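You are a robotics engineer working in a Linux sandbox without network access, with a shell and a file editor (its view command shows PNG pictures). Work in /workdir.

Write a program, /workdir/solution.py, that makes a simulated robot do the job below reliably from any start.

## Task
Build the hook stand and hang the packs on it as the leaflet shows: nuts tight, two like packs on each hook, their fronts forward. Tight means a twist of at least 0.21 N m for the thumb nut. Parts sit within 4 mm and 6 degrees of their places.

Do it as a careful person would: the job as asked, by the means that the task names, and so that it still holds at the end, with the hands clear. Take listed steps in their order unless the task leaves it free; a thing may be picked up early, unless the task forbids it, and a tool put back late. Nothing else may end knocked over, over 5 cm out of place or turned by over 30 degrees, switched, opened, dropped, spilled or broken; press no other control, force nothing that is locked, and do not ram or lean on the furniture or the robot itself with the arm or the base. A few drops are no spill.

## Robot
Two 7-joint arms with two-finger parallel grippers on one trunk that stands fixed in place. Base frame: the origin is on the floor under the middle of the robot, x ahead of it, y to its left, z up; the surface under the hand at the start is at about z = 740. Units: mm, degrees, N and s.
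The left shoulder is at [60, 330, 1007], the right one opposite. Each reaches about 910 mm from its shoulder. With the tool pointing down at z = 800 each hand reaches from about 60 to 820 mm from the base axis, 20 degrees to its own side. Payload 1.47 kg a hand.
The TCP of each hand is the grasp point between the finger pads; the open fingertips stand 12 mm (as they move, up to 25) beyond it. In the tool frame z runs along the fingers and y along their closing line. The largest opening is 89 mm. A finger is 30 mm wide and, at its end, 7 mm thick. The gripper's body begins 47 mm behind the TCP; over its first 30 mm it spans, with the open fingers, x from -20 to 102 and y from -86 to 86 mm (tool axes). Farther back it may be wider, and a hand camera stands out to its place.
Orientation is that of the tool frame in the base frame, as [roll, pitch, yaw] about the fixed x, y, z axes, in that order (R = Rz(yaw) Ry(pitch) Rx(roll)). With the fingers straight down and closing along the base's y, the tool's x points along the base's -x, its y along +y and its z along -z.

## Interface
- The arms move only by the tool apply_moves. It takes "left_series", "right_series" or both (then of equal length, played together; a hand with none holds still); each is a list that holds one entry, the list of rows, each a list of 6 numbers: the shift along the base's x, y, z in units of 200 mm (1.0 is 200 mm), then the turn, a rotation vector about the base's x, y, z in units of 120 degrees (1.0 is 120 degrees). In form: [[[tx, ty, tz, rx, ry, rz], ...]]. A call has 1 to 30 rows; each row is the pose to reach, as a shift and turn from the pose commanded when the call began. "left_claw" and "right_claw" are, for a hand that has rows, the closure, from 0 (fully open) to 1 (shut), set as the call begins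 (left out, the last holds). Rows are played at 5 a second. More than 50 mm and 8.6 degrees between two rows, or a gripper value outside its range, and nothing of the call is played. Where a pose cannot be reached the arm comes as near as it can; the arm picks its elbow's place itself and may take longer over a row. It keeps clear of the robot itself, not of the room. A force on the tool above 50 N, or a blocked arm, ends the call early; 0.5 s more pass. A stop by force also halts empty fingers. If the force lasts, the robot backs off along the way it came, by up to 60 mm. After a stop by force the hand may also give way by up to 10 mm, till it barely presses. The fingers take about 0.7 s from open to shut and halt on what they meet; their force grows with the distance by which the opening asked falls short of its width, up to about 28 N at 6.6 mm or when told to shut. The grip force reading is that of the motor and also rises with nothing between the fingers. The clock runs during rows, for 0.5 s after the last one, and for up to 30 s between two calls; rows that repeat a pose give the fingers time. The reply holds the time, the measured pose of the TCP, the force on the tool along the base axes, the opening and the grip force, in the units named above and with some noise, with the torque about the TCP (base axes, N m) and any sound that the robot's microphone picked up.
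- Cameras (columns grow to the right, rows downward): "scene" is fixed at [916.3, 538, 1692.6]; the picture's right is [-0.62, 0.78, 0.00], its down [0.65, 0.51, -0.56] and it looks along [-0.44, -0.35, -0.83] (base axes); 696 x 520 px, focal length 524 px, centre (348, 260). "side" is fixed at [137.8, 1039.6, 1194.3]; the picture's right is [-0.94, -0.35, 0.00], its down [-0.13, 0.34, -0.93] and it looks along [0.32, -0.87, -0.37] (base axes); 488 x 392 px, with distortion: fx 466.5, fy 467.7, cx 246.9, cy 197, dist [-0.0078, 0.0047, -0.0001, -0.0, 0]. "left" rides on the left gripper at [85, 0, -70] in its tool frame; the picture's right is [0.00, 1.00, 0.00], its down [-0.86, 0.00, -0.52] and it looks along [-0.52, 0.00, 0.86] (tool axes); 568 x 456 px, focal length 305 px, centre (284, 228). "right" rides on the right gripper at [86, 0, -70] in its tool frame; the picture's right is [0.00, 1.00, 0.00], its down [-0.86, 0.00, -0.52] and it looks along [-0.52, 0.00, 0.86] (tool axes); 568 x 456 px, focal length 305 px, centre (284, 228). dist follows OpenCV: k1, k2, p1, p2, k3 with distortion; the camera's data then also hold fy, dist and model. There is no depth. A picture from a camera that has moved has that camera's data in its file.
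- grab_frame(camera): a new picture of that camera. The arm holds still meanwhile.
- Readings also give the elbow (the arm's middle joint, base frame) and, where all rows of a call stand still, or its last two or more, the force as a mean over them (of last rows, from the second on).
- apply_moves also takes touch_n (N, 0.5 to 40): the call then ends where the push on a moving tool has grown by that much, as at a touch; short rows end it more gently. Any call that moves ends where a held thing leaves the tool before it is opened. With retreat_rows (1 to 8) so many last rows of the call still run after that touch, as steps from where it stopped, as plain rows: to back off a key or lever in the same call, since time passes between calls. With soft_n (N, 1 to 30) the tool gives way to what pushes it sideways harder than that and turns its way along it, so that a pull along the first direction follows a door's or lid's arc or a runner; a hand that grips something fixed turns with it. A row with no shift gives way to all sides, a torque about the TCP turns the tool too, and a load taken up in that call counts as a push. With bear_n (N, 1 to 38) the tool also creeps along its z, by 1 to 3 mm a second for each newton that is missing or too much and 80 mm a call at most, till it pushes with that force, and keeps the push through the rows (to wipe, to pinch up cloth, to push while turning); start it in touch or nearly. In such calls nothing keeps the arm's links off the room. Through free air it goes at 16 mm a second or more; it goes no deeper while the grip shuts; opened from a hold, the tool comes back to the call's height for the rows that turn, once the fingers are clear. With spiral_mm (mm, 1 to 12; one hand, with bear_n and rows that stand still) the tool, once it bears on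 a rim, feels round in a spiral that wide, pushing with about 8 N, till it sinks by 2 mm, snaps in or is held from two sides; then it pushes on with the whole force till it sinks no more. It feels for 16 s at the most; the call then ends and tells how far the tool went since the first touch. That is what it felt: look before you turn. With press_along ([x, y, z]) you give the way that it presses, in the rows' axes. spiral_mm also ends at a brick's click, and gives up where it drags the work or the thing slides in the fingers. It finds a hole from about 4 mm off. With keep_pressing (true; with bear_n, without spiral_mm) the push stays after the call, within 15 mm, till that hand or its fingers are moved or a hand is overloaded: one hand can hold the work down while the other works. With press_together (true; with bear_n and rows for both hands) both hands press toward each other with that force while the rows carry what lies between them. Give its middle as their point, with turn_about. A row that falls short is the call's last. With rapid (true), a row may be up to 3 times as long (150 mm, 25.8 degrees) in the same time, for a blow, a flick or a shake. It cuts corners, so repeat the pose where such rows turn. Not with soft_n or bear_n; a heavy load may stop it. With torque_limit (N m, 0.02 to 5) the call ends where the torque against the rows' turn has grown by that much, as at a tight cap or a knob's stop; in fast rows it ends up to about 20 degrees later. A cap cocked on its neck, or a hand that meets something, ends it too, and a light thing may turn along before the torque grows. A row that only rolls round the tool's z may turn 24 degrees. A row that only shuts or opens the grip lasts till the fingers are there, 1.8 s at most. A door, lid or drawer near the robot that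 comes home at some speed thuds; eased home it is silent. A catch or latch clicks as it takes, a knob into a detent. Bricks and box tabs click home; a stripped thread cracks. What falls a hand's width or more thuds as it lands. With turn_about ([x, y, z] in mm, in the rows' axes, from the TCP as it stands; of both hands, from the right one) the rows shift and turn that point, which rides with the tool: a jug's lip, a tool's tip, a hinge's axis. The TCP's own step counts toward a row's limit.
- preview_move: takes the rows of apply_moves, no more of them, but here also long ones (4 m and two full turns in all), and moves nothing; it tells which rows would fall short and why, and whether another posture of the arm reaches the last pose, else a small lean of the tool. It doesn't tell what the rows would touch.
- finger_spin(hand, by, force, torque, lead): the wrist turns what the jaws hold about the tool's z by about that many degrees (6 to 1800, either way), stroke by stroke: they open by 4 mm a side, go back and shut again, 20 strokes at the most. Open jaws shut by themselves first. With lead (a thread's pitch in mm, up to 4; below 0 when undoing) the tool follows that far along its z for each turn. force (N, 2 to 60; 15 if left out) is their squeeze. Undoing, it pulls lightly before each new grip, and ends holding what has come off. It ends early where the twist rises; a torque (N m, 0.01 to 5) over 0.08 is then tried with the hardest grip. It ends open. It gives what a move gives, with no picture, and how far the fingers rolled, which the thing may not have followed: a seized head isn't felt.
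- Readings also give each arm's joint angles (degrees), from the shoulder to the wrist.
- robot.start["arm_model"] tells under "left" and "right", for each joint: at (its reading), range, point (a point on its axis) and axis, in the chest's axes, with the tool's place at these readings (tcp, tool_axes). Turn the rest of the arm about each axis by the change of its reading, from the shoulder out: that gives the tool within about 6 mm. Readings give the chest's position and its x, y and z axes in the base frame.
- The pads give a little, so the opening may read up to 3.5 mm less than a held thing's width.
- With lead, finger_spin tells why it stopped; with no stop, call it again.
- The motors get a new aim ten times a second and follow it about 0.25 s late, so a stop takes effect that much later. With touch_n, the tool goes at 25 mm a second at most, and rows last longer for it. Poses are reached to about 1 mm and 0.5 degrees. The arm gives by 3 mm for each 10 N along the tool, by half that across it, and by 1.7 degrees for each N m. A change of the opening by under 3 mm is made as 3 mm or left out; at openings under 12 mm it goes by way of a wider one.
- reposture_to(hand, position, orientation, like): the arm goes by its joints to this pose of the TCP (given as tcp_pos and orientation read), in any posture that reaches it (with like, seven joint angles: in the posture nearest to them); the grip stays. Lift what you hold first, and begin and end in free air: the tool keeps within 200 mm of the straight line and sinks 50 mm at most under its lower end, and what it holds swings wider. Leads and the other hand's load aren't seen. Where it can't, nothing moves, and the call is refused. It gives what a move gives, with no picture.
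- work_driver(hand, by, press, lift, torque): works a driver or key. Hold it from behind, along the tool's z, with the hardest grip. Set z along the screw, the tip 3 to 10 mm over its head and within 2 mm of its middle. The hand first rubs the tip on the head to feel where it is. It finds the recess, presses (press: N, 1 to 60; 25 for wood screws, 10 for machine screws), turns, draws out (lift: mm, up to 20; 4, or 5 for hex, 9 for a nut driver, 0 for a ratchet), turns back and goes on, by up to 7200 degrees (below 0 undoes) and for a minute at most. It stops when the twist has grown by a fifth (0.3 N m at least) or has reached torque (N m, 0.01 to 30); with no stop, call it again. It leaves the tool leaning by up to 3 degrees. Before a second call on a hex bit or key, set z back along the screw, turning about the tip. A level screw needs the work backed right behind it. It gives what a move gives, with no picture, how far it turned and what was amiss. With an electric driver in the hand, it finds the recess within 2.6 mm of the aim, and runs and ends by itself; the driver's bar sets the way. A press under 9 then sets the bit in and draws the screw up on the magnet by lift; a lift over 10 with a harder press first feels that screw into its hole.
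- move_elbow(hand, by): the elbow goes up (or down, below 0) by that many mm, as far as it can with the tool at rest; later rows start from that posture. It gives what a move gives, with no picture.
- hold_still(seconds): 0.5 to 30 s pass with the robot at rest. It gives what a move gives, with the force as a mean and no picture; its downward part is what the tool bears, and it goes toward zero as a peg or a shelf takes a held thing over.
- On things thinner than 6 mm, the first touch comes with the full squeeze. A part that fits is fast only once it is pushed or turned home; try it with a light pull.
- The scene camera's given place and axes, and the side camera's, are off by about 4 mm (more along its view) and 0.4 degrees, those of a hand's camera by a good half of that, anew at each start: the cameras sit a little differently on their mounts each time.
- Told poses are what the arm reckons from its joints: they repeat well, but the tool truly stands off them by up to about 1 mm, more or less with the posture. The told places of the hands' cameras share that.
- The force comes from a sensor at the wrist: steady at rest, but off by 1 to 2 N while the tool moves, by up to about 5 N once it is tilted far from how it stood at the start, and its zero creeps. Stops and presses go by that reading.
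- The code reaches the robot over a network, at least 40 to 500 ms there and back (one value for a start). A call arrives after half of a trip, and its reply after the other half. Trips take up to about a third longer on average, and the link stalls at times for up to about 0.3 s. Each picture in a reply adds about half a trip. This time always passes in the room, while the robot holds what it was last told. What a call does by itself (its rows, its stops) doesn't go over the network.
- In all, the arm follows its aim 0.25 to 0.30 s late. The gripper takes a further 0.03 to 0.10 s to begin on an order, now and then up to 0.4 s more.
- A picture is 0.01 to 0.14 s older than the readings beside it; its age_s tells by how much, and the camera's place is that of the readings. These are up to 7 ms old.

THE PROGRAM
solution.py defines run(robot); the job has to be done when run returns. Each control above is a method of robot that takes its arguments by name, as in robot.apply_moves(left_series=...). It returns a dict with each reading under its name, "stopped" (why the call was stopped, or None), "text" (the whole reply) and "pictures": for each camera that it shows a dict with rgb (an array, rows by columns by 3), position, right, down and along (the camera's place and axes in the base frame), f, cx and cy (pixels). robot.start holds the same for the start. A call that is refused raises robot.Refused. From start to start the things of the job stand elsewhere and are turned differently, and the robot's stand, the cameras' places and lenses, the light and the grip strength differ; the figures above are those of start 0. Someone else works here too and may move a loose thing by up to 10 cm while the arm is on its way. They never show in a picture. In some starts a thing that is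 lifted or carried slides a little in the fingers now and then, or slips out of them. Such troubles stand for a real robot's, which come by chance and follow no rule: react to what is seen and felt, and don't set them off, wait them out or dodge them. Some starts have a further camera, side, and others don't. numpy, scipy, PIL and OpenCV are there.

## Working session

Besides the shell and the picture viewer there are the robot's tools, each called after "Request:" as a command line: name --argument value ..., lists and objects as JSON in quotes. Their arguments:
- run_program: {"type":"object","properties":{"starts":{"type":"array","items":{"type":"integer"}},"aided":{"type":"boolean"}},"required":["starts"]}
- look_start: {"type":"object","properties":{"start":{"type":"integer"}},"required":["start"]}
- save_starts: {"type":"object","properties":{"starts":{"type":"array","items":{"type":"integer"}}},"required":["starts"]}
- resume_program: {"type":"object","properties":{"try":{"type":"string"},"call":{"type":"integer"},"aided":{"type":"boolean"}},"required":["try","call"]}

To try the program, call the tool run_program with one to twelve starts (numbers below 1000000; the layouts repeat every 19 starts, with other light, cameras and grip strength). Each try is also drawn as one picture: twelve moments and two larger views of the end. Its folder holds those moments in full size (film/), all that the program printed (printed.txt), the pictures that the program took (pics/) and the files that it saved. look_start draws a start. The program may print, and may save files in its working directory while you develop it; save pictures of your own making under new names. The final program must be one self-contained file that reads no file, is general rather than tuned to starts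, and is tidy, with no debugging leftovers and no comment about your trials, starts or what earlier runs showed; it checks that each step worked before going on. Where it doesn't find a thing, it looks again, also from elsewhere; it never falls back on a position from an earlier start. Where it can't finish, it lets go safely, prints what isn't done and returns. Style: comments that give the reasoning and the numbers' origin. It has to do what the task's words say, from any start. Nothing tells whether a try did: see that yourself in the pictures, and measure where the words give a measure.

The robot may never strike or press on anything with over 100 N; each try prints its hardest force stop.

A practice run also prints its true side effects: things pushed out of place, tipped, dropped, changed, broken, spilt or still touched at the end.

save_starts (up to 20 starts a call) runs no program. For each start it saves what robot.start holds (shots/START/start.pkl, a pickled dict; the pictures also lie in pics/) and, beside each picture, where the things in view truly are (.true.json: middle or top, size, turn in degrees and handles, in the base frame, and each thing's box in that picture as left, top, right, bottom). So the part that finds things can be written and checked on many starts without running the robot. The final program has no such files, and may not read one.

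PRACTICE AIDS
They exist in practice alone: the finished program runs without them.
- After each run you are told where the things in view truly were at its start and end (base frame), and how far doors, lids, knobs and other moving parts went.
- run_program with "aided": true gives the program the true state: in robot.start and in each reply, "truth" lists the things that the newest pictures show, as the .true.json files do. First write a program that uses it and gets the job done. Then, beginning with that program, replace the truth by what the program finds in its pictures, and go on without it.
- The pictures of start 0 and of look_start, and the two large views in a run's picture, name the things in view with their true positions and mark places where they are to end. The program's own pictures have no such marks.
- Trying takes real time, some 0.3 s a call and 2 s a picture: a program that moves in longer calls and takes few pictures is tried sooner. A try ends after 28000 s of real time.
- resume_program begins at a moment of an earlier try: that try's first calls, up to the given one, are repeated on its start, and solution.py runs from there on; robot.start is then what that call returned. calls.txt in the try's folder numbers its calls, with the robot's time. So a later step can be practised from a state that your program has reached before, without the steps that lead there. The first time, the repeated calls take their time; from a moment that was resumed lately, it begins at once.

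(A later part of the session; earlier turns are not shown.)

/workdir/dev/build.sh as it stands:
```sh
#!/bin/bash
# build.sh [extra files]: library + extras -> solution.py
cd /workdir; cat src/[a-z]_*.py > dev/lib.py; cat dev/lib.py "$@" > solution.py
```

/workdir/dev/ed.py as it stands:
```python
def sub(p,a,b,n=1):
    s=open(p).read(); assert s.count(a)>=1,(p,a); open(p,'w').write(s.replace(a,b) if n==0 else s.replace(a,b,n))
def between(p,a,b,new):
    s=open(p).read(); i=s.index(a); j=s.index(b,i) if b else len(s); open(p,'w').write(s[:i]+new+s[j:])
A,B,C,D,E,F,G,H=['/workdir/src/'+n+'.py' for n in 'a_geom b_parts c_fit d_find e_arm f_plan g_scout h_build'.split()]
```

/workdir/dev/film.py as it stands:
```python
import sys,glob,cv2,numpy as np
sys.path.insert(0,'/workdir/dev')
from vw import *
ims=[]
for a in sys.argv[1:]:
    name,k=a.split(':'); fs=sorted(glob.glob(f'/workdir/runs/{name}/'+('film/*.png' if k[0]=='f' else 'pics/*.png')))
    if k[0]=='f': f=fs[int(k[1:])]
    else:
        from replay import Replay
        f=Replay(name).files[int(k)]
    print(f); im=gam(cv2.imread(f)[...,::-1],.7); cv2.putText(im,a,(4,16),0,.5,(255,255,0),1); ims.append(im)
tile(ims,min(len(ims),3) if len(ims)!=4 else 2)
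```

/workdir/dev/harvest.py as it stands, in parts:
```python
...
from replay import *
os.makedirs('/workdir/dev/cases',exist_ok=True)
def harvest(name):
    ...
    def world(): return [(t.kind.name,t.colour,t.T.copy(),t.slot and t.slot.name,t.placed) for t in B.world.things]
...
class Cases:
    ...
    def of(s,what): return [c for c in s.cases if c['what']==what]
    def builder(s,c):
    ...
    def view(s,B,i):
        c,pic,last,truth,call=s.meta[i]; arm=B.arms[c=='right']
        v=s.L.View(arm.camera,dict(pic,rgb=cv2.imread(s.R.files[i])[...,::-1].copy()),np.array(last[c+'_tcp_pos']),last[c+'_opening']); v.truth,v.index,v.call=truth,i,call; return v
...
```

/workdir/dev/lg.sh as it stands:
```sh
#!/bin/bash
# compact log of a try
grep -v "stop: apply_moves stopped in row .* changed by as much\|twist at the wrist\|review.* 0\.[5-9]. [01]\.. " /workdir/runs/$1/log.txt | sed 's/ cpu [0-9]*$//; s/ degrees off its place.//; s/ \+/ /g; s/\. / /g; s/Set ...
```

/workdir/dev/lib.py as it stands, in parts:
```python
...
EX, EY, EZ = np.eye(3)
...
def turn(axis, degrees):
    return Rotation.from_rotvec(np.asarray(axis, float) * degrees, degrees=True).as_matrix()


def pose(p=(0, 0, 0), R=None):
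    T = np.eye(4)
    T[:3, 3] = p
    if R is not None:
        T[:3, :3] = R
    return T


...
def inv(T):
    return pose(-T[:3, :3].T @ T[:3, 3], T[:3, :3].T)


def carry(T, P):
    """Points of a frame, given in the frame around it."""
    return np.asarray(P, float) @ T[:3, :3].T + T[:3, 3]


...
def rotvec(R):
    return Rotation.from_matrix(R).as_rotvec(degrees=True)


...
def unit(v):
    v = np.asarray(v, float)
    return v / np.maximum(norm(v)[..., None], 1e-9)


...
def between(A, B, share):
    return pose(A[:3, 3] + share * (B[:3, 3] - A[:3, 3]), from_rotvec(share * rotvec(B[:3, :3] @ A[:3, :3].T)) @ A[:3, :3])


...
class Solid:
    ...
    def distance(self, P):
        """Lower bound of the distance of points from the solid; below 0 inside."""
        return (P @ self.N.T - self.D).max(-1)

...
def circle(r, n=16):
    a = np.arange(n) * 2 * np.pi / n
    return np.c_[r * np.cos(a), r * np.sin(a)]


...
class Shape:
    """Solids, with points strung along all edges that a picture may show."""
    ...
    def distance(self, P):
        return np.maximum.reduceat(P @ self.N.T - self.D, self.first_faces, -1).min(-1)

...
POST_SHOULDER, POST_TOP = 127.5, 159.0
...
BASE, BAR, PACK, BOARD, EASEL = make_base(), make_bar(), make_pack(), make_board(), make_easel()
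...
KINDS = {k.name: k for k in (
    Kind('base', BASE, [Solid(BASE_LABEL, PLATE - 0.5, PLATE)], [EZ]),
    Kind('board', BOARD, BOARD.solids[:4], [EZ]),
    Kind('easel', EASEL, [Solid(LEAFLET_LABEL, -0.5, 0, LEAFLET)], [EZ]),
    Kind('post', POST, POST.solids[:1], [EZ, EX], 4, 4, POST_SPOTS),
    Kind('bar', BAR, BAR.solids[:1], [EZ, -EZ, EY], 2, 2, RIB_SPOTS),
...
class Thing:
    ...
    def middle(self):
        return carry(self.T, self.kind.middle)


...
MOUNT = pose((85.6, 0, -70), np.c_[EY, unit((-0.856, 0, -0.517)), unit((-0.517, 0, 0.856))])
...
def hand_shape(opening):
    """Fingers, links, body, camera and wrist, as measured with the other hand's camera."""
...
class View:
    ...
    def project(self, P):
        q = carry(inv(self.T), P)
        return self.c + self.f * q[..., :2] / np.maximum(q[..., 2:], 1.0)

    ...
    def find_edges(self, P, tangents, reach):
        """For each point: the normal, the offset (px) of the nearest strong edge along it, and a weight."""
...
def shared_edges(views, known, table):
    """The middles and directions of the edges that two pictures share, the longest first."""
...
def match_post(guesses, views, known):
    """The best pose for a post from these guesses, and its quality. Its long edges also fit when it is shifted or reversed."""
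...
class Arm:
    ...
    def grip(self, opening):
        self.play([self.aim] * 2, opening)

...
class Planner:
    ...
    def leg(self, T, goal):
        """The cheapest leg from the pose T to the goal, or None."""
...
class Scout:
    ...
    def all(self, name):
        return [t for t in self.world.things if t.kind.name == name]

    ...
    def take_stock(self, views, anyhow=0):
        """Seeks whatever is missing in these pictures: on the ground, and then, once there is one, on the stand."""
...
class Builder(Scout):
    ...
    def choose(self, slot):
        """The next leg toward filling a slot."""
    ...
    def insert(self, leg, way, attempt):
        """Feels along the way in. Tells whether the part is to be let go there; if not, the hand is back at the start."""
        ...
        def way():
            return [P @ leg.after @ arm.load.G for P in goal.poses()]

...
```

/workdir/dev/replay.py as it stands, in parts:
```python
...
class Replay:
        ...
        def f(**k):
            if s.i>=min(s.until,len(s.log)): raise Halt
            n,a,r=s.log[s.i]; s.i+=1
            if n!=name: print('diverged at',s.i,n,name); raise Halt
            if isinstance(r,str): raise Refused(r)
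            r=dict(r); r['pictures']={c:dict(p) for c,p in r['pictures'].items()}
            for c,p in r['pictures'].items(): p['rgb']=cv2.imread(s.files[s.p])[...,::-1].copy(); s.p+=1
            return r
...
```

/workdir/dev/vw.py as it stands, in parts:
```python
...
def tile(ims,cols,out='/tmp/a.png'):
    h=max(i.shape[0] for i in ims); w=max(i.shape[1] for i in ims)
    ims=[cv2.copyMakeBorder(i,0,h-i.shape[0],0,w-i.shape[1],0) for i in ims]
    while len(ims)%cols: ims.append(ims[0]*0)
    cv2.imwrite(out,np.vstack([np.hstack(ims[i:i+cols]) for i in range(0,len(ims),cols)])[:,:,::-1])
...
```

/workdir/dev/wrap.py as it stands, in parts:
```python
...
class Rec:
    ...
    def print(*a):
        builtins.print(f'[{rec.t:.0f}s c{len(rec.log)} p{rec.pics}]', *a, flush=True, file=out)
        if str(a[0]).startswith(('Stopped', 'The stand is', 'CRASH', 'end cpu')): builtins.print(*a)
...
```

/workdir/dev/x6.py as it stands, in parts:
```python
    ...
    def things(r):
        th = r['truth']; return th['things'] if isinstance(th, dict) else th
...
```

Request:
resume_program --try "022_start102" --call 207 --aided true

```text
start 102: the program ran to its end; ended at 389 s after 10 calls; force stops 0; side effects: none; picture: runs/023_start102/film.png
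truly, at the start (base frame, mm): hook stand base middle [544.0, -77.0, 759.0], turned -86.0 degrees; square post middle [655.0, 300.0, 827.0], turned -90.0 degrees; square post middle [655.0, 230.0, 827.0], turned -90.0 degrees; crossbar middle [407.0, -91.0, 752.0], turned -80.0 degrees; saddle hook middle [734.0, 260.0, 756.0], turned 80.0 degrees; hair tie pack middle [521.0, -401.0, 789.0], turned -126.0 degrees; hair tie pack middle [503.0, -502.0, 789.0], turned -114.0 degrees; saddle hook middle [455.0, 177.0, 764.0], turned 15.0 degrees; hair clip pack middle [718.0, -381.0, 789.0], turned 109.0 degrees; hair clip pack middle [732.0, -265.0, 789.0], turned -5.0 degrees; saddle hook middle [672.0, 391.0, 756.0], turned -152.0 degrees; shower cap pack middle [453.0, -413.0, 789.0], turned -171.0 degrees; shower cap pack middle [711.0, -82.0, 789.0], turned 73.0 degrees; saddle hook middle [732.0, 100.0, 756.0], turned 177.0 degrees; hair net pack middle [715.0, -155.0, 789.0], turned 143.0 degrees; hair net pack middle [605.0, -307.0, 789.0], turned 174.0 degrees
truly, at the end (base frame, mm): hook stand base middle [544.0, -77.0, 759.0], turned -86.0 degrees; square post middle [580.0, 71.0, 826.0], turned -177.0 degrees; square post middle [554.0, 439.0, 748.0], turned -60.0 degrees; crossbar middle [407.0, -91.0, 752.0], turned -80.0 degrees; saddle hook middle [734.0, 260.0, 756.0], turned 80.0 degrees; hair tie pack middle [521.0, -401.0, 789.0], turned -126.0 degrees; hair tie pack middle [503.0, -502.0, 789.0], turned -114.0 degrees; saddle hook middle [455.0, 177.0, 764.0], turned 15.0 degrees; hair clip pack middle [718.0, -381.0, 789.0], turned 109.0 degrees; hair clip pack middle [732.0, -265.0, 789.0], turned -5.0 degrees; saddle hook middle [672.0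, 391.0, 756.0], turned -152.0 degrees; shower cap pack middle [453.0, -413.0, 789.0], turned -171.0 degrees; shower cap pack middle [711.0, -82.0, 789.0], turned 73.0 degrees; saddle hook middle [736.0, 92.0, 756.0], turned 159.0 degrees; hair net pack middle [715.0, -155.0, 789.0], turned 143.0 degrees; hair net pack middle [605.0, -307.0, 789.0], turned 174.0 degrees
['arm_model', 'chest axes', 'chest position', 'left_elbow', 'left_grasp_force', 'left_joint angles', 'left_opening', 'left_orientation', 'left_tcp_pos', 'left_wrist_force', 'left_wrist_torque', 'pictures', 'right_elbow', 'right_grasp_force', 'right_joint angles', 'right_opening', 'right_orientation', 'right_tcp_pos', 'right_wrist_force', 'right_wrist_torque', 'stopped', 't', 'taken', 'text', 'truth']
[ -27.2   52.    33.8   60.2  153.1  -74.9 -157.2] [576.2 443.  883.4]
  preview False [ 500.  426. 1120.] 0.0
  preview False [ 500.  426. 1120.] 0.0
  preview False [ 500.  426. 1120.] 0.0
  preview False [ 500.  426. 1120.] 0.0
  preview True [ 576.  443. 1120.] 30.0
[-14.5  -4.8   2.   97.1   0.2  87.6   7.6] [ 499.3  426.4 1120.5]
  preview True [ 300.  560. 1080.] 0.0
[ -10.7  -32.   -24.3  124.9  -12.6   84.7 -110.5] [ 300.7  559.7 1079.5]
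```

```bash
cd /workdir && bash dev/lg.sh 022_start109 | head -40; cat dev/t_stock.py; python dev/film.py 022_start109:44 022_start109:45 022_start109:46 022_start109:47 022_start109:48 022_start109:49
```

```text
[164s c99 p30] left post [555 350 748.] -> left post cost 0.1 tilts 0 0 G [ 0 0 123.]
[181s c108 p31] FORCED DROP post at [473 278 849.]
[185s c111 p31] ! the post slipped out of the fingers.
[185s c111 p31] The post is not where it was.
[194s c120 p34] The hook is not where it was.
[233s c132 p38] left post [555 281 748.] -> left post cost 0.3 tilts 0 0 G [ 0 0 123.]
[276s c152 p42] The left post sits 0.3 mm and 1.1
[276s c152 p42] left post [433 268 756.] -> right post cost 22.6 tilts 37 52 G [ 0 -23 120.]
[300s c160 p43] FORCED DROP post at [586 34 868.]
[304s c163 p43] ! the post slipped out of the fingers.
[304s c163 p43] The post is not where it was.
[442s c244 p69] The post is not where it was.
[442s c244 p69] ! the post has to be sought.
[692s c375 p111] ! there was no part for the right post.
[784s c426 p127] ! there was no part for the right post.
[861s c477 p143] ! there was no part for the right post.
[966s c541 p163] ! there was no part for the right post.
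[1069s c605 p183] ! there was no part for the right post.
[1178s c662 p201] ! there was no part for the right post.
[1257s c713 p217] ! there was no part for the right post.
[1257s c713 p217] Stopped: the right post cannot be put in place.
[1278s c715 p217] 
[1278s c715 p217] end
"""first survey of recorded tries (or old survey sets by number) -> what is found, against the truth"""
import sys,time; sys.path.insert(0,'/workdir/dev')
from replay import *
import lib as L
from lib import *
import data
NAMES={'base':'base','post':'post','crossbar':'bar','saddle':'hook','pack':'pack'}
def stock(name):
    if name.isdigit():
        d,cams,vs=data.load(int(name)); vs=[v for v in vs if v.tag=='survey']; start,truth=d['start'],d['truth']
    else:
        vs,cams,R=views(name,L); vs=vs[:20]; start=R.start; truth=start.get('truth',[])
    class S: pass
    S.start=start; B=Builder(S)
    for a in B.arms: a.camera=cams[a.name]; a.camera.table=table_colour([v for v in vs if v.name==a.name])
    B.world.table=table_outline(vs); B.find_base(vs)
    return B,vs,truth,start
if __name__=='__main__':
  for name in sys.argv[1:]:
    t0=time.process_time(); B,vs,truth,start=stock(name)
    if not B.base: print(name,'NO BASE'); continue
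    Q={}; f0=B.candidates
    def f(*a):
        for q,t in f0(*a): Q[t]=q; yield q,t
    B.candidates=f; B.take_stock(vs)
    err=[]
    for t in truth:
        k=next(v for a,v in NAMES.items() if a in t['name']); c=np.array(t['centre'])
        e=min([norm(carry(x.T,x.shape.middle)-c) for x in B.all(k)]+[999])
        if e>3.5: err.append((k,round(e,1)))
    low=sorted((round(q,2),str(t)) for t,q in Q.items() if t in B.world.things)[:3]; rej=sorted(((round(q,2),str(t)) for t,q in Q.items() if t not in B.world.things),reverse=True)[:3]
    print(name,'missing',[k for k in STOCK if B.missing(*k)],'err',err,'low',low,'rej',rej,'posts',[round(q,2) for t,q in Q.items() if t.shape is POST],'nuts',[(*t.middle.round().astype(int).tolist(),round(tilt_of(t.T))) for t in B.all('nut')],f'{time.process_time()-t0:.0f}s'.replace('np.float64',''),flush=True)
    if name.isdigit(): pickle.dump(dict(start=start,table=B.world.table.V[:4,:2],things=[(t.kind.name,t.colour,t.T) for t in B.world.things]),open(f'/workdir/dev/world{name}.pkl','wb'))
/workdir/runs/022_start109/pics/197_left.png
/workdir/runs/022_start109/pics/201_left.png
/workdir/runs/022_start109/pics/205_left.png
/workdir/runs/022_start109/pics/208_left.png
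/workdir/runs/022_start109/pics/211_left.png
/workdir/runs/022_start109/pics/214_left.png
```

View /tmp/a.png

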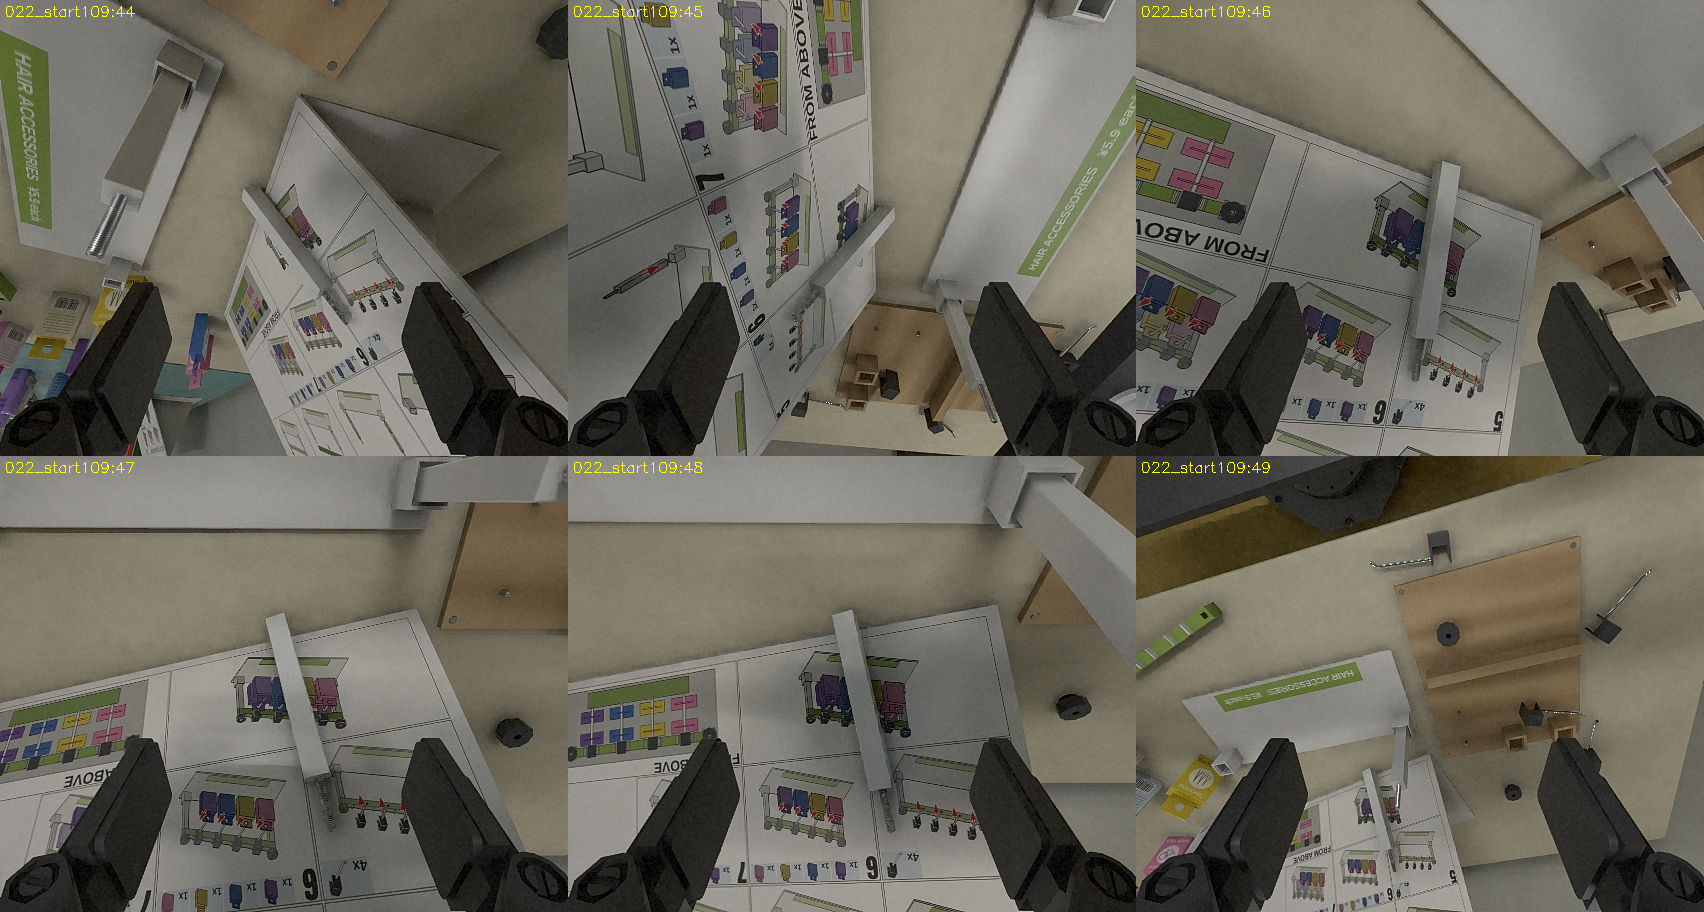

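```bash
cd /workdir && python - <<'EOF'
import sys; sys.path.insert(0,'dev')
from ed import *
between(D,'def find_posts(',None,'''def best_post(edges, views, known):
    """The post that best explains one of the longest edges, as (quality, thing)."""
    found = [(np.eye(4), 0.0)]
    for p, d in edges[:12]:
        x = unit(np.cross(d, EZ) + 1e-6 * EX)
        # The edge may be any of the four, and the post rolled in any way.
        frames = [pose(p, np.c_[x, np.cross(d, x), d] @ turn(EZ, a)) for a in range(0, 360, 45)]
        found.append(match_post([T @ pose((8, 8, -POST_SHOULDER / 2)) for T in frames], views, known))
    T, quality = max(found, key=lambda f: f[1])
    # The best of so many tries is flattered by chance.
    return 0.8 * quality, Thing(KINDS['post'], 'grey', T)


def find_posts(views, world, seeds, *without):
    """Posts as (quality, thing), as long as more are asked for: those at the seeds, one in the open, one against the easel."""
    for T, quality in sorted((match_post([T], views, world.known(*without)) for T in seeds), key=lambda f: -f[1]):
        yield quality, Thing(KINDS['post'], 'grey', T)
    known = world.known(*without)
    yield best_post(shared_edges(views, known, world.table), views, known)
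    for easel in (t for t in known if t.shape is EASEL):
        # The leaflet's print has edges too, but they lie in its face.
        edges = shared_edges(views, world.known(easel, *without), world.table)
        yield best_post([(p, d) for p, d in edges if 6 < EASEL.distance(carry(inv(easel.T), p)) < 80], views, known)
''')
EOF
bash dev/build.sh; cat > dev/t_easelpost.py <<'EOF'
import sys,time; sys.path.insert(0,'/workdir/dev')
from harvest import *
import lib as L
from lib import *
C=Cases('022_start109',L)
for c in C.of('stock')+C.of('locate'):
    if c['call']<160: continue
    B=C.builder(c); vs=[C.view(B,i) for i in c['views']]
    t0=time.time(); tr=[t for v in vs for t in v.truth or [] if 'post' in t['name']]
    without=[B.world.things[c['thing']]] if c['what']=='locate' else []
    print(c['what'],c['call'],c['views'][0],len(vs),[(round(q,2),t.middle.round(),t.T[:3,2].round(2)) for q,t in find_posts(vs,B.world,[],*without)],f'{time.time()-t0:.0f}s',{tuple(t['centre']) for t in tr},flush=True)
    if c['call']>500: break
EOF
python dev/t_easelpost.py 2>&1 | sed 's/np.float64//g; s/array//g'
```

```text
stock 173 43 3 [((0.09), ([504.,  75., 743.]), ([0.05, 0.99, 0.1 ])), ((0.37), ([611.,  46., 798.]), ([0.49, 0.21, 0.84]))] 19s {(619.0, 50.0, 811.0), (487.0, 124.0, 826.0)}
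stock 182 43 6 [((0.06), ([505.,   5., 731.]), ([ 0.03, -1.  ,  0.05])), ((0.37), ([611.,  46., 798.]), ([0.5 , 0.21, 0.84]))] 29s {(619.0, 50.0, 811.0), (487.0, 124.0, 826.0)}
stock 238 49 18 [((0.22), ([388., -32., 751.]), ([0.01, 1.  , 0.01])), ((0.2), ([ 651., -149.,  787.]), ([ 0.23, -0.97, -0.  ]))] 50s {(619.0, 50.0, 811.0), (487.0, 124.0, 826.0)}
locate 244 67 2 [(0.0, ([ 0.,  0., 64.]), ([0., 0., 1.])), (0.0, ([ 0.,  0., 64.]), ([0., 0., 1.]))] 0s {(619.0, 50.0, 811.0), (487.0, 124.0, 826.0)}
```

```bash
cd /workdir && cat > /tmp/t.py <<'EOF'
import sys,time; sys.path.insert(0,'/workdir/dev')
from harvest import *
import lib as L
from lib import *
C=Cases('022_start109',L)
c=[c for c in C.of('stock') if c['call']==173][0]
B=C.builder(c); vs=[C.view(B,i) for i in c['views']]
B.take_stock(vs,300)
print([(t.middle.round(),t.slot) for t in B.all('post')])
t0=time.time(); leg=B.choose(B.slots[1]); print(leg.arm.name,leg.cost,getattr(leg.goal,'name','spot'),leg.grip.G.round(2),leg.away,time.time()-t0)
EOF
python /tmp/t.py; sed -n 1,60p runs/022_start107/log.txt | cut -c1-150
```

```text
[(array([487., 123., 811.]), <lib.Slot object at 0x7fbefc565810>), (array([611.,  46., 798.]), None)]
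left 16.72289123988538 right post [[  0.    -1.     0.     0.  ]
 [ -0.87  -0.     0.5  -20.66]
 [ -0.5   -0.    -0.87  96.85]
 [  0.     0.     0.     1.  ]] [array([ 0.,  0., 42.])] 1.0738732814788818
[209s c102 p30]    examine post: moved 5.2 mm 0 deg, up [ 0. -0.  1.]
[209s c102 p30] left post [708. 303. 748.] -> left post cost 16.9 tilts 45 45 G [  0.  -9. 119.] cpu 133
[243s c106 p31] Setback: the post or a neighbour has moved.
[250s c112 p33] The post is not where it was.
[250s c112 p33] Setback: the post has to be sought.
[280s c128 p38]    examine post: moved 3.4 mm 1 deg, up [ 0. -0.  1.]
[290s c134 p40] left post [708. 302. 748.] -> left post cost 17.4 tilts 45 45 G [  0.  -9. 119.] cpu 188
[337s c143 p41]    FORCED DROP post at [737. 240. 895.]
[341s c146 p41] Setback: the post slipped out of the fingers.
[341s c146 p41] The post is not where it was.
[353s c155 p44] The hook is not where it was.
[396s c162 p46] left post [705. 233. 748.] -> left post cost 25.8 tilts 45 45 G [  0.  19. 133.] cpu 282
[449s c172 p48]    FORCED DROP post at [ 704. -220.  803.]
[453s c175 p48] Setback: the post slipped out of the fingers.
[453s c175 p48] The post is not where it was.
[490s c192 p53] The left post sits 0.4 mm and 0.3 degrees off its place.
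[490s c192 p53] left DRAG post [794. 251. 757.] by [ 0. 30.  0.]
[524s c198 p53]    stop: apply_moves stopped in row 18 (left hand): the force on the tool changed by as much as was asked; the 
[538s c207 p55] left DRAG post [795. 280. 757.] by [16. 58.  0.]
[563s c211 p55]    stop: apply_moves stopped in row 17 (left hand): the force on the tool changed by as much as was asked; the 
[579s c220 p57]    examine post: moved 45.0 mm 6 deg, up [-1. -0. -0.]
[579s c220 p57] left DRAG post [805. 293. 748.] by [-28. 106.   0.]
[610s c225 p57]    stop: apply_moves stopped in row 16 (left hand): the force on the tool changed by as much as was asked; the 
[628s c234 p59]    examine post: moved 4.6 mm 3 deg, up [-1.    0.04 -0.02]
[628s c234 p59] left post [776. 401. 754.] -> spot cost 18.6 tilts 14 15 G [  0. -22.  -7.] cpu 343
[661s c247 p62]    in hand [1.4 0.1 1.9] [ 0.  -2.4 -0. ] True
[664s c248 p62]    stop: apply_moves stopped in row 11 (left hand): the force on the tool changed by as much as was asked; the 
[674s c257 p64]    examine post: moved 4.6 mm 1 deg, up [ 1.   -0.01 -0.01]
[674s c257 p64] left post [664. 462. 750.] -> right post cost 21.3 tilts 53 38 G [  0. -22.  95.] cpu 347
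[710s c268 p66]    stop: apply_moves stopped in row 19 (left hand): the force on the tool changed by as much as was asked; the 
[720s c277 p68] The right post sits 0.6 mm and 0.5 degrees off its place.
[736s c285 p70] The right post sits 0.4 mm and 0.9 degrees off its place.
[743s c291 p72] right bar [420.  36. 740.] -> crossbar cost 2.2 tilts 0 0 G [ 0.  0. 28.] cpu 352
[752s c297 p73]    FORCED DROP bar at [419.  35. 746.]
[770s c307 p75]    in hand [  0.3  -0.3 -14. ] [-0.  -0.2  0. ] True
[789s c321 p78] The crossbar sits 1.2 mm and 0.1 degrees off its place.
[803s c329 p80] left nut [564. 403. 741.] -> spot cost 3.9 tilts 2 0 G [ 0.  0. 29.] cpu 357
[827s c339 p82]    stop: apply_moves stopped in row 13 (left hand): the force on the tool changed by as much as was asked; the 
[856s c357 p86] right nut [512.  10. 741.] -> left nut cost 1.5 tilts 3 0 G [ 0.  0. 29.] cpu 361
[872s c365 p87]    FORCED DROP nut at [ 565. -160.  857.]
[876s c368 p87] Setback: the nut slipped out of the fingers.
[876s c368 p87] The nut is not where it was.
[888s c378 p90] The hook is not where it was.
[930s c399 p94] left nut [636. 396. 742.] -> spot cost 3.5 tilts 1 0 G [ 0.  0. 29.] cpu 377
[953s c408 p95]    stop: apply_moves stopped in row 11 (left hand): the held thing left the tool; the commanded pose is now the
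[953s c408 p95] Setback: the nut slipped out of the fingers.
[953s c408 p95] The nut is not where it was.
[974s c423 p100] left nut [575. -96. 758.] -> spot cost 29.7 tilts 60 30 G [ 13.   0. -11.] cpu 390
[986s c427 p101] Setback: the nut or a neighbour has moved.
[995s c433 p103] left nut [576. -95. 758.] -> spot cost 34.7 tilts 60 30 G [ 13.   0. -11.] cpu 394
[1004s c436 p104] Setback: the nut or a neighbour has moved.
[1013s c442 p106] left nut [576. -94. 756.] -> spot cost 10.8 tilts 1 0 G [-10.   0. -12.] cpu 398
[1047s c452 p107]    stop: apply_moves stopped in row 10 (left hand): the held thing left the tool; the commanded pose is now the
[1047s c452 p107] Setback: the nut slipped out of the fingers.
[1047s c452 p107] The nut is not where it was.
[1067s c467 p112] left nut [623. 281. 748.] -> spot cost 5.2 tilts 3 0 G [ 0.  0. 29.] cpu 408
[1096s c479 p115]    in hand [-1.1  0.6  0.3] [ 0.   4.7 -0. ] True
[1100s c480 p115]    stop: apply_moves stopped in row 13 (left hand): the force on the tool changed by as much as was asked; the 
[1128s c498 p119] right nut [540. -51. 740.] -> left nut cost 2.9 tilts 0 0 G [ 0.  0. 29.] cpu 412
[1149s c508 p121]    stop: apply_moves stopped in row 9 (right hand): the force on the tool changed by as much as was asked; the 
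```

```bash
cd /workdir && ls dev/cases | tr '\n' ' '; cat > dev/t_fingers.py <<'EOF'
import sys,time; sys.path.insert(0,'/workdir/dev')
from harvest import *
import lib as L
from lib import *
ims=[]
for name,side in (('022_start105','left'),('022_start107','left')):
    C=Cases(name,L); c=C.of('choose')[0]; B=C.builder(c)
    vs=[C.view(B,i) for i in range(28)]; vs=[v for v in vs if v.camera is B.arms[side=='right'].camera]
    m=np.percentile([v.rgb for v in vs],65,axis=0).astype(np.uint8); v=vs[0]
    Z=4; x0,y0,w,h=60,265,450,150
    im=cv2.resize(gam(m)[y0:y0+h,x0:x0+w],None,fx=Z,fy=Z,interpolation=cv2.INTER_CUBIC)
    sh=Shape([s for s in hand_shape(89)[0].solids[:6:3]],step=2)
    for uv in v.project(carry(v.tool,sh.P)): cv2.circle(im,np.int32((uv-(x0,y0)+0.5)*Z-0.5),1,(255,0,0),-1)
    ims.append(im); print(v.opening)
cv2.imwrite('/tmp/a.png',np.vstack(ims)[...,::-1])
EOF
python dev/t_fingers.py
```

```text
013_start0.pkl 013_start1.pkl 013_start12.pkl 013_start14.pkl 013_start5.pkl 013_start6.pkl 013_start8.pkl 013_start9.pkl 016_start1.pkl 016_start10.pkl 016_start11.pkl 016_start13.pkl 016_start15.pkl 016_start16.pkl 016_start17.pkl 016_start18.pkl 016_start2.pkl 016_start4.pkl 018_start11.pkl 018_start22.pkl 018_start26.pkl 018_start55.pkl 021_start11.pkl 021_start57.pkl 021_start58.pkl 021_start71.pkl 021_start81.pkl 022_start102.pkl 022_start105.pkl 022_start107.pkl 022_start109.pkl 88.8
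88.7
```

View /tmp/a.png

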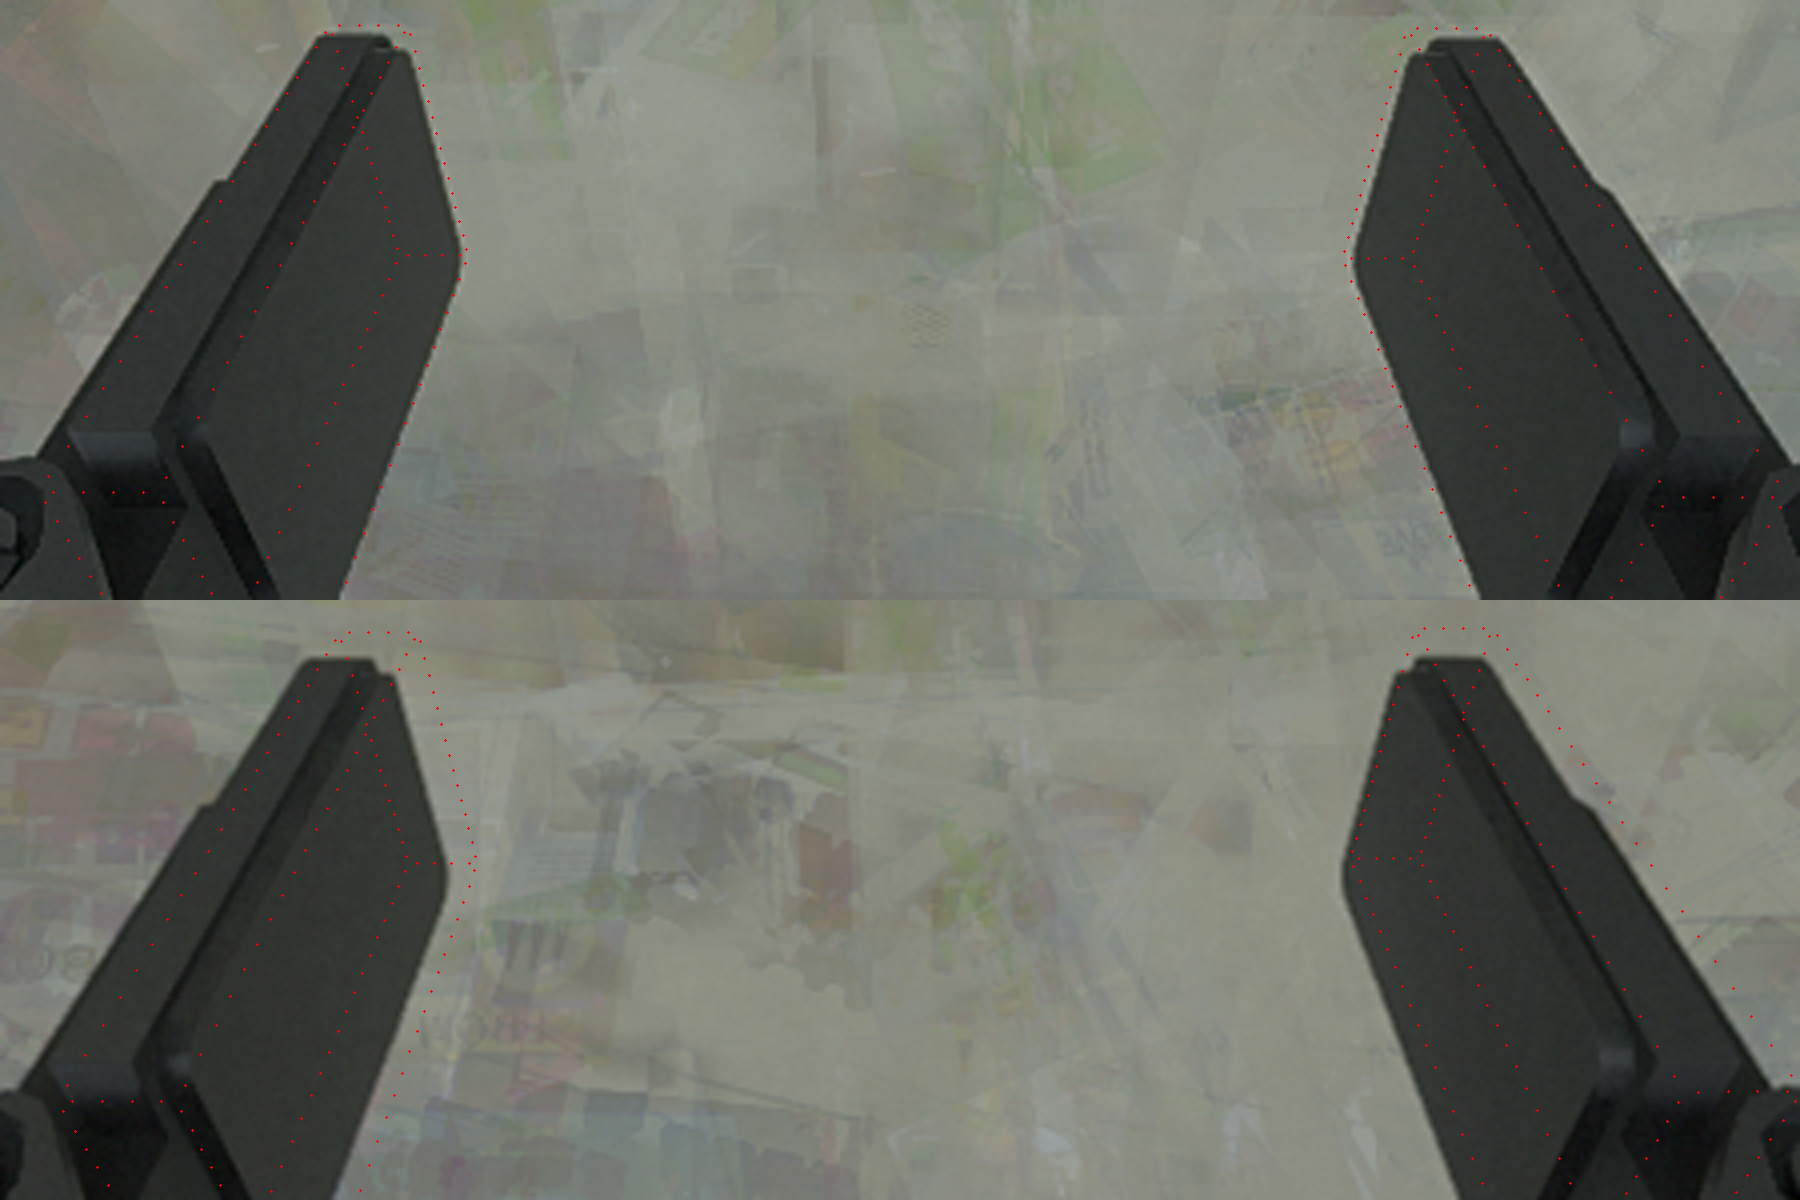

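```bash
cd /workdir && cat > dev/t_fingers2.py <<'EOF'
import sys,time; sys.path.insert(0,'/workdir/dev')
from harvest import *
import lib as L
from lib import *
np.set_printoptions(suppress=True,linewidth=200,precision=2)
# lines: (a, b, direction in which the offset is told), for the finger at +y; y counted from the pad's face
LINES=[((-11,0,11),(11,0,11),EZ),((-14.5,0,7),(-14.5,0,-18),-EX),((15,7,9),(15,7,0),EY),((15,3,12),(15,6,12),EZ)]
def offsets(vs):
    out=[]
    for side in (1,-1):
        for a,b,d in LINES:
            o=[]
            for v in vs:
                f=np.array([1,side,1]); P=(np.linspace(a,b,10)+(0,v.opening/2,0))*f
                Q=carry(v.tool,P); n,off,w=v.find_edges(Q,np.tile(v.tool[:3,:3]@(unit(np.subtract(b,a))*f),(10,1)),9)
                rate=((v.project(Q+v.tool[:3,:3]@(d*f)*0.1)-v.project(Q))*n).sum(1)*10
                o+=list((off/rate)[w>0.9])
            out.append(np.median(o))
    return np.array(out)
rows=[]
for name in sorted(f[:-4] for f in os.listdir('/workdir/dev/cases')):
    C=Cases(name,L); c=C.of('choose')[0]; B=C.builder(c); vs=[C.view(B,i) for i in range(26)]
    for arm in B.arms:
        o=offsets([v for v in vs if v.camera is arm.camera]); M=inv(MOUNT)@arm.camera.mount; rows.append(o)
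        print(name,arm.name[0],o,'mount',M[:3,3],rotvec(M[:3,:3]),flush=True)
rows=np.array(rows); m=np.median(rows,0); print('median',m,'mad',1.48*np.median(abs(rows-m),0),'sd',rows.std(0))
EOF
python dev/t_fingers2.py
```

```text
013_start0 l [-0.55 -0.23  0.62 -1.41 -0.77 -0.35  0.62 -1.67] mount [-1.14  1.96 -8.58] [-0.25 -0.02 -0.07]
013_start0 r [-0.24 -0.39  0.56 -1.01 -0.46  0.03  0.53 -1.52] mount [-0.3   1.62 -4.34] [ 0.01  0.31 -0.32]
013_start1 l [ 0.73  0.48  0.12 -0.85 -1.73 -2.6   1.28 -0.94] mount [-1.5  -0.29 -6.31] [0.05 0.24 0.14]
013_start1 r [-0.1  -0.05  0.49 -1.15 -0.31 -0.43  0.61 -1.25] mount [-2.13 -0.8  -1.72] [-0.11  0.03  0.04]
013_start12 l [ 0.6  -0.78  0.64 -0.2   0.35 -0.6   0.55 -0.43] mount [-1.98 -2.51  5.22] [-0.01  0.21 -0.28]
013_start12 r [ 0.19  0.81  0.04 -1.77 -0.51 -0.3   0.58 -1.6 ] mount [-1.3   0.65  2.69] [-0.07  0.02  0.01]
013_start14 l [-1.01 -0.53  0.69 -1.82 -0.84  0.11  0.36 -2.15] mount [-0.82 -2.55 -3.52] [ 0.07 -0.14 -0.15]
013_start14 r [-0.87 -0.31  0.71 -1.76 -0.33  0.48  0.42 -1.89] mount [-0.02  2.4   1.04] [ 0.07  0.03 -0.01]
013_start5 l [-0.75 -0.2   0.21 -2.   -1.17 -0.84  0.44 -1.98] mount [ 0.44 -0.2   4.31] [0.06 0.34 0.13]
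013_start5 r [-1.27 -0.8   0.67 -1.83 -0.36  0.17  0.3  -1.83] mount [ 2.1  -0.37 -3.8 ] [-0.25 -0.17  0.08]
013_start6 l [-0.06 -0.16  0.46 -1.12 -0.71 -1.02  0.77 -1.05] mount [-2.16  1.75 -5.69] [ 0.09 -0.02 -0.12]
013_start6 r [-0.61 -0.58  0.87 -1.26 -0.16  0.06  0.63 -1.32] mount [-0.77 -0.19  0.89] [ 0.02 -0.08 -0.02]
013_start8 l [-0.77 -1.08  1.01 -1.04 -0.1  -0.08  0.56 -1.11] mount [ 0.47  1.6  -0.61] [-0.12  0.19  0.08]
013_start8 r [-0.36 -0.47  0.8  -0.8  -0.45 -0.63  1.09 -1.01] mount [ 3.76 -1.65  1.18] [-0.11  0.02 -0.12]
013_start9 l [-0.32  0.56  0.02 -2.32 -0.78  0.17  0.19 -2.36] mount [1.69 0.69 1.04] [-0.11 -0.12 -0.05]
013_start9 r [-1.62 -1.34  0.98 -1.65 -0.57  0.2   0.34 -1.91] mount [-0.98  1.05 -1.24] [-0.09  0.24 -0.17]
016_start1 l [-1.36 -1.39  0.85 -1.53 -0.46 -0.32  0.29 -1.63] mount [-0.31  0.14 -6.6 ] [0.07 0.1  0.16]
016_start1 r [-0.26  0.3   0.16 -1.71 -0.06  0.5   0.06 -1.9 ] mount [-1.94 -0.14 -1.43] [-0.03  0.    0.02]
016_start10 l [-0.07 -0.56  0.95 -0.63  0.05 -0.19  0.76 -0.72] mount [-1.44  0.33 -0.22] [-0.22  0.09 -0.23]
016_start10 r [-1.1  -0.42  0.38 -2.13 -0.77 -0.48  0.48 -1.79] mount [ 2.57  1.63 -3.99] [ 0.2  -0.01  0.18]
016_start11 l [ 0.14  0.47  0.37 -1.48 -0.88 -1.02  0.89 -1.28] mount [-1.98 -0.86 -1.89] [ 0.07 -0.19  0.19]
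016_start11 r [-0.85 -0.34  0.43 -1.95 -0.72  0.03  0.31 -2.08] mount [-0.31 -2.77  0.88] [ 0.09 -0.16  0.1 ]
016_start13 l [ 0.04  0.34  0.22 -1.53 -1.18 -1.36  0.85 -1.43] mount [-3.15  0.87  0.21] [ 0.15 -0.04  0.05]
016_start13 r [-1.2  -1.3   1.17 -1.04 -0.15 -0.04  0.64 -1.01] mount [-0.65 -1.71 -7.08] [-0.05 -0.14  0.02]
016_start15 l [-0.14  0.04  0.29 -1.48 -0.41 -0.59  0.51 -1.31] mount [0.84 1.92 0.3 ] [ 0.12 -0.06  0.18]
016_start15 r [-0.17  0.33  0.37 -1.46 -0.8  -0.74  0.89 -1.38] mount [ 1.56 -0.4  -0.13] [ 0.06 -0.03 -0.18]
016_start16 l [ 0.97  1.19  0.09 -1.13 -1.41 -2.13  1.37 -0.89] mount [-3.12  2.61  0.44] [-0.1   0.18 -0.01]
016_start16 r [-1.05 -0.92  0.74 -1.6   0.44  1.25 -0.17 -1.91] mount [-0.07  1.85  0.73] [ 0.03 -0.08  0.02]
016_start17 l [-0.15  0.04  0.69 -1.24 -0.7  -0.95  1.05 -0.85] mount [ 0.42 -0.11 -1.46] [0.15 0.17 0.19]
016_start17 r [-1.75 -0.75  0.39 -2.64 -0.9   0.49 -0.07 -2.84] mount [-0.65 -1.48 -1.28] [ 0.27  0.1  -0.18]
016_start18 l [-0.27  0.3   0.32 -1.7  -1.43 -1.2   1.02 -1.77] mount [1.02 2.54 1.45] [ 0.18  0.13 -0.15]
016_start18 r [-1.04 -1.06  0.76 -1.35 -0.48 -0.61  0.57 -1.32] mount [-0.63  2.53 -0.66] [0.06 0.05 0.  ]
016_start2 l [-1.05 -0.3   0.62 -2.04 -0.71 -0.13  0.5  -1.8 ] mount [ 0.05 -0.34  0.95] [-0.16 -0.05  0.07]
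016_start2 r [ 0.1  -0.03  0.6  -1.02  0.47  0.24  0.57 -0.84] mount [ 1.89 -1.63  1.98] [-0.03 -0.11  0.12]
016_start4 l [-1.18 -1.61  1.26 -0.89  0.18  0.28  0.48 -1.07] mount [ 1.65  0.32 -0.05] [-0.1  -0.24  0.28]
016_start4 r [-0.8  -0.73  0.7  -1.43 -0.27  0.25  0.38 -1.65] mount [ 0.97 -0.21  0.  ] [-0.09  0.13  0.12]
018_start11 l [-0.16  0.24  0.46 -1.52 -0.88 -0.77  0.8  -1.4 ] mount [-1.86 -0.74 -2.03] [ 0.09 -0.2   0.17]
018_start11 r [-0.72 -0.46  0.49 -1.72 -0.5   0.08  0.29 -1.94] mount [-0.26 -2.94  1.03] [ 0.06 -0.17  0.08]
018_start22 l [-0.34 -0.14  0.16 -1.81 -1.04 -0.84  0.5  -1.76] mount [ 1.65 -1.84 -3.03] [0.26 0.16 0.01]
018_start22 r [-0.67 -0.16  0.65 -1.64 -0.86 -0.46  0.81 -1.59] mount [-0.29  1.69  1.14] [ 0.08 -0.21  0.07]
018_start26 l [ 0.18 -0.52  0.82 -0.36  0.33 -0.61  0.78 -0.3 ] mount [-0.1  -2.86 -0.87] [ 0.24 -0.03  0.05]
018_start26 r [-0.82  0.1   0.37 -1.96 -1.51 -1.23  0.96 -1.77] mount [ 1.32  1.23 -3.17] [ 0.12  0.03 -0.04]
018_start55 l [ 0.09  0.95  0.33 -1.78 -0.9  -0.98  0.96 -1.19] mount [-2.31 -0.38  0.06] [0.14 0.08 0.3 ]
018_start55 r [-0.98 -0.91  0.83 -1.41 -0.12  0.19  0.38 -1.45] mount [-0.04  0.66  0.79] [0.09 0.15 0.05]
021_start11 l [-0.48 -0.01  0.59 -1.69 -0.69 -0.45  0.65 -1.49] mount [-1.65 -0.66 -2.1 ] [ 0.1  -0.23  0.2 ]
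021_start11 r [-0.73 -0.39  0.44 -1.79 -0.6   0.1   0.29 -1.97] mount [-0.32 -2.8   0.97] [ 0.11 -0.16  0.07]
021_start57 l [-0.76 -0.3   0.75 -1.45 -0.29  0.53  0.42 -1.72] mount [ 1.81  0.27 -1.05] [-0.19  0.04 -0.03]
021_start57 r [-0.7   0.19  0.04 -2.34 -0.71  0.71 -0.05 -2.67] mount [-0.7  -0.18  1.45] [ 0.28  0.18 -0.17]
021_start58 l [-1.63 -0.39  0.51 -2.76 -0.79  0.73 -0.01 -2.6 ] mount [ 0.51  1.17 -2.81] [0.17 0.12 0.3 ]
021_start58 r [-0.64 -0.08  0.66 -1.47 -0.34  0.05  0.63 -1.51] mount [ 0.82  1.21 -1.9 ] [-0.12 -0.05  0.11]
021_start71 l [-0.46  0.19  0.04 -2.09 -0.81 -0.34  0.18 -2.11] mount [-1.11 -0.79  1.06] [-0.16  0.31  0.14]
021_start71 r [-1.43 -1.59  1.3  -1.12  0.35  0.72  0.37 -1.24] mount [ 1.02  1.39 -0.27] [-0.05 -0.16  0.04]
021_start81 l [-0.68 -0.79  0.48 -1.48 -0.4   0.06  0.2  -1.77] mount [ 0.44 -4.01 -2.39] [ 0.12 -0.11  0.09]
021_start81 r [-0.57 -0.76  0.77 -1.06  0.05  0.27  0.48 -1.31] mount [ 2.15 -1.19  2.59] [ 0.27  0.05 -0.26]
022_start102 l [-0.41 -0.26  0.75 -1.32 -0.48 -0.44  0.8  -1.13] mount [ 0.8   0.56 -0.44] [-0.17 -0.18  0.1 ]
022_start102 r [-0.43  0.14  0.54 -1.55 -0.5  -0.53  0.9  -1.25] mount [2.19 1.81 0.33] [-0.03 -0.11  0.06]
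022_start105 l [-0.7  -0.56  0.89 -1.27 -0.22 -0.08  0.62 -1.27] mount [-1.15  2.27 -1.89] [-0.07  0.   -0.15]
022_start105 r [-0.58 -0.22  0.2  -1.87  0.32  0.86 -0.24 -1.87] mount [0.09 1.4  2.44] [ 0.05 -0.03 -0.16]
022_start107 l [ 2.06  5.08 -2.27 -3.93 -5.57 -4.41  1.84 -3.54] mount [-2.36  2.41 -2.21] [0.19 0.25 0.21]
022_start107 r [-0.32  0.16  0.58 -1.41 -0.36 -0.36  0.83 -1.2 ] mount [ 1.58 -0.17 -3.24] [ 0.23 -0.32  0.47]
022_start109 l [-0.41 -0.77  1.14 -0.82  0.3   0.26  0.6  -0.77] mount [-1.    0.2   1.72] [0.13 0.11 0.03]
022_start109 r [-0.22 -0.11  0.61 -1.17 -0.47 -0.36  0.77 -1.36] mount [-0.65  0.07  2.5 ] [ 0.09 -0.13  0.11]
median [-0.56 -0.28  0.58 -1.48 -0.49 -0.25  0.56 -1.5 ] mad [0.54 0.63 0.31 0.47 0.45 0.62 0.33 0.48] sd [0.64 0.89 0.47 0.57 0.8  0.85 0.37 0.56]
```

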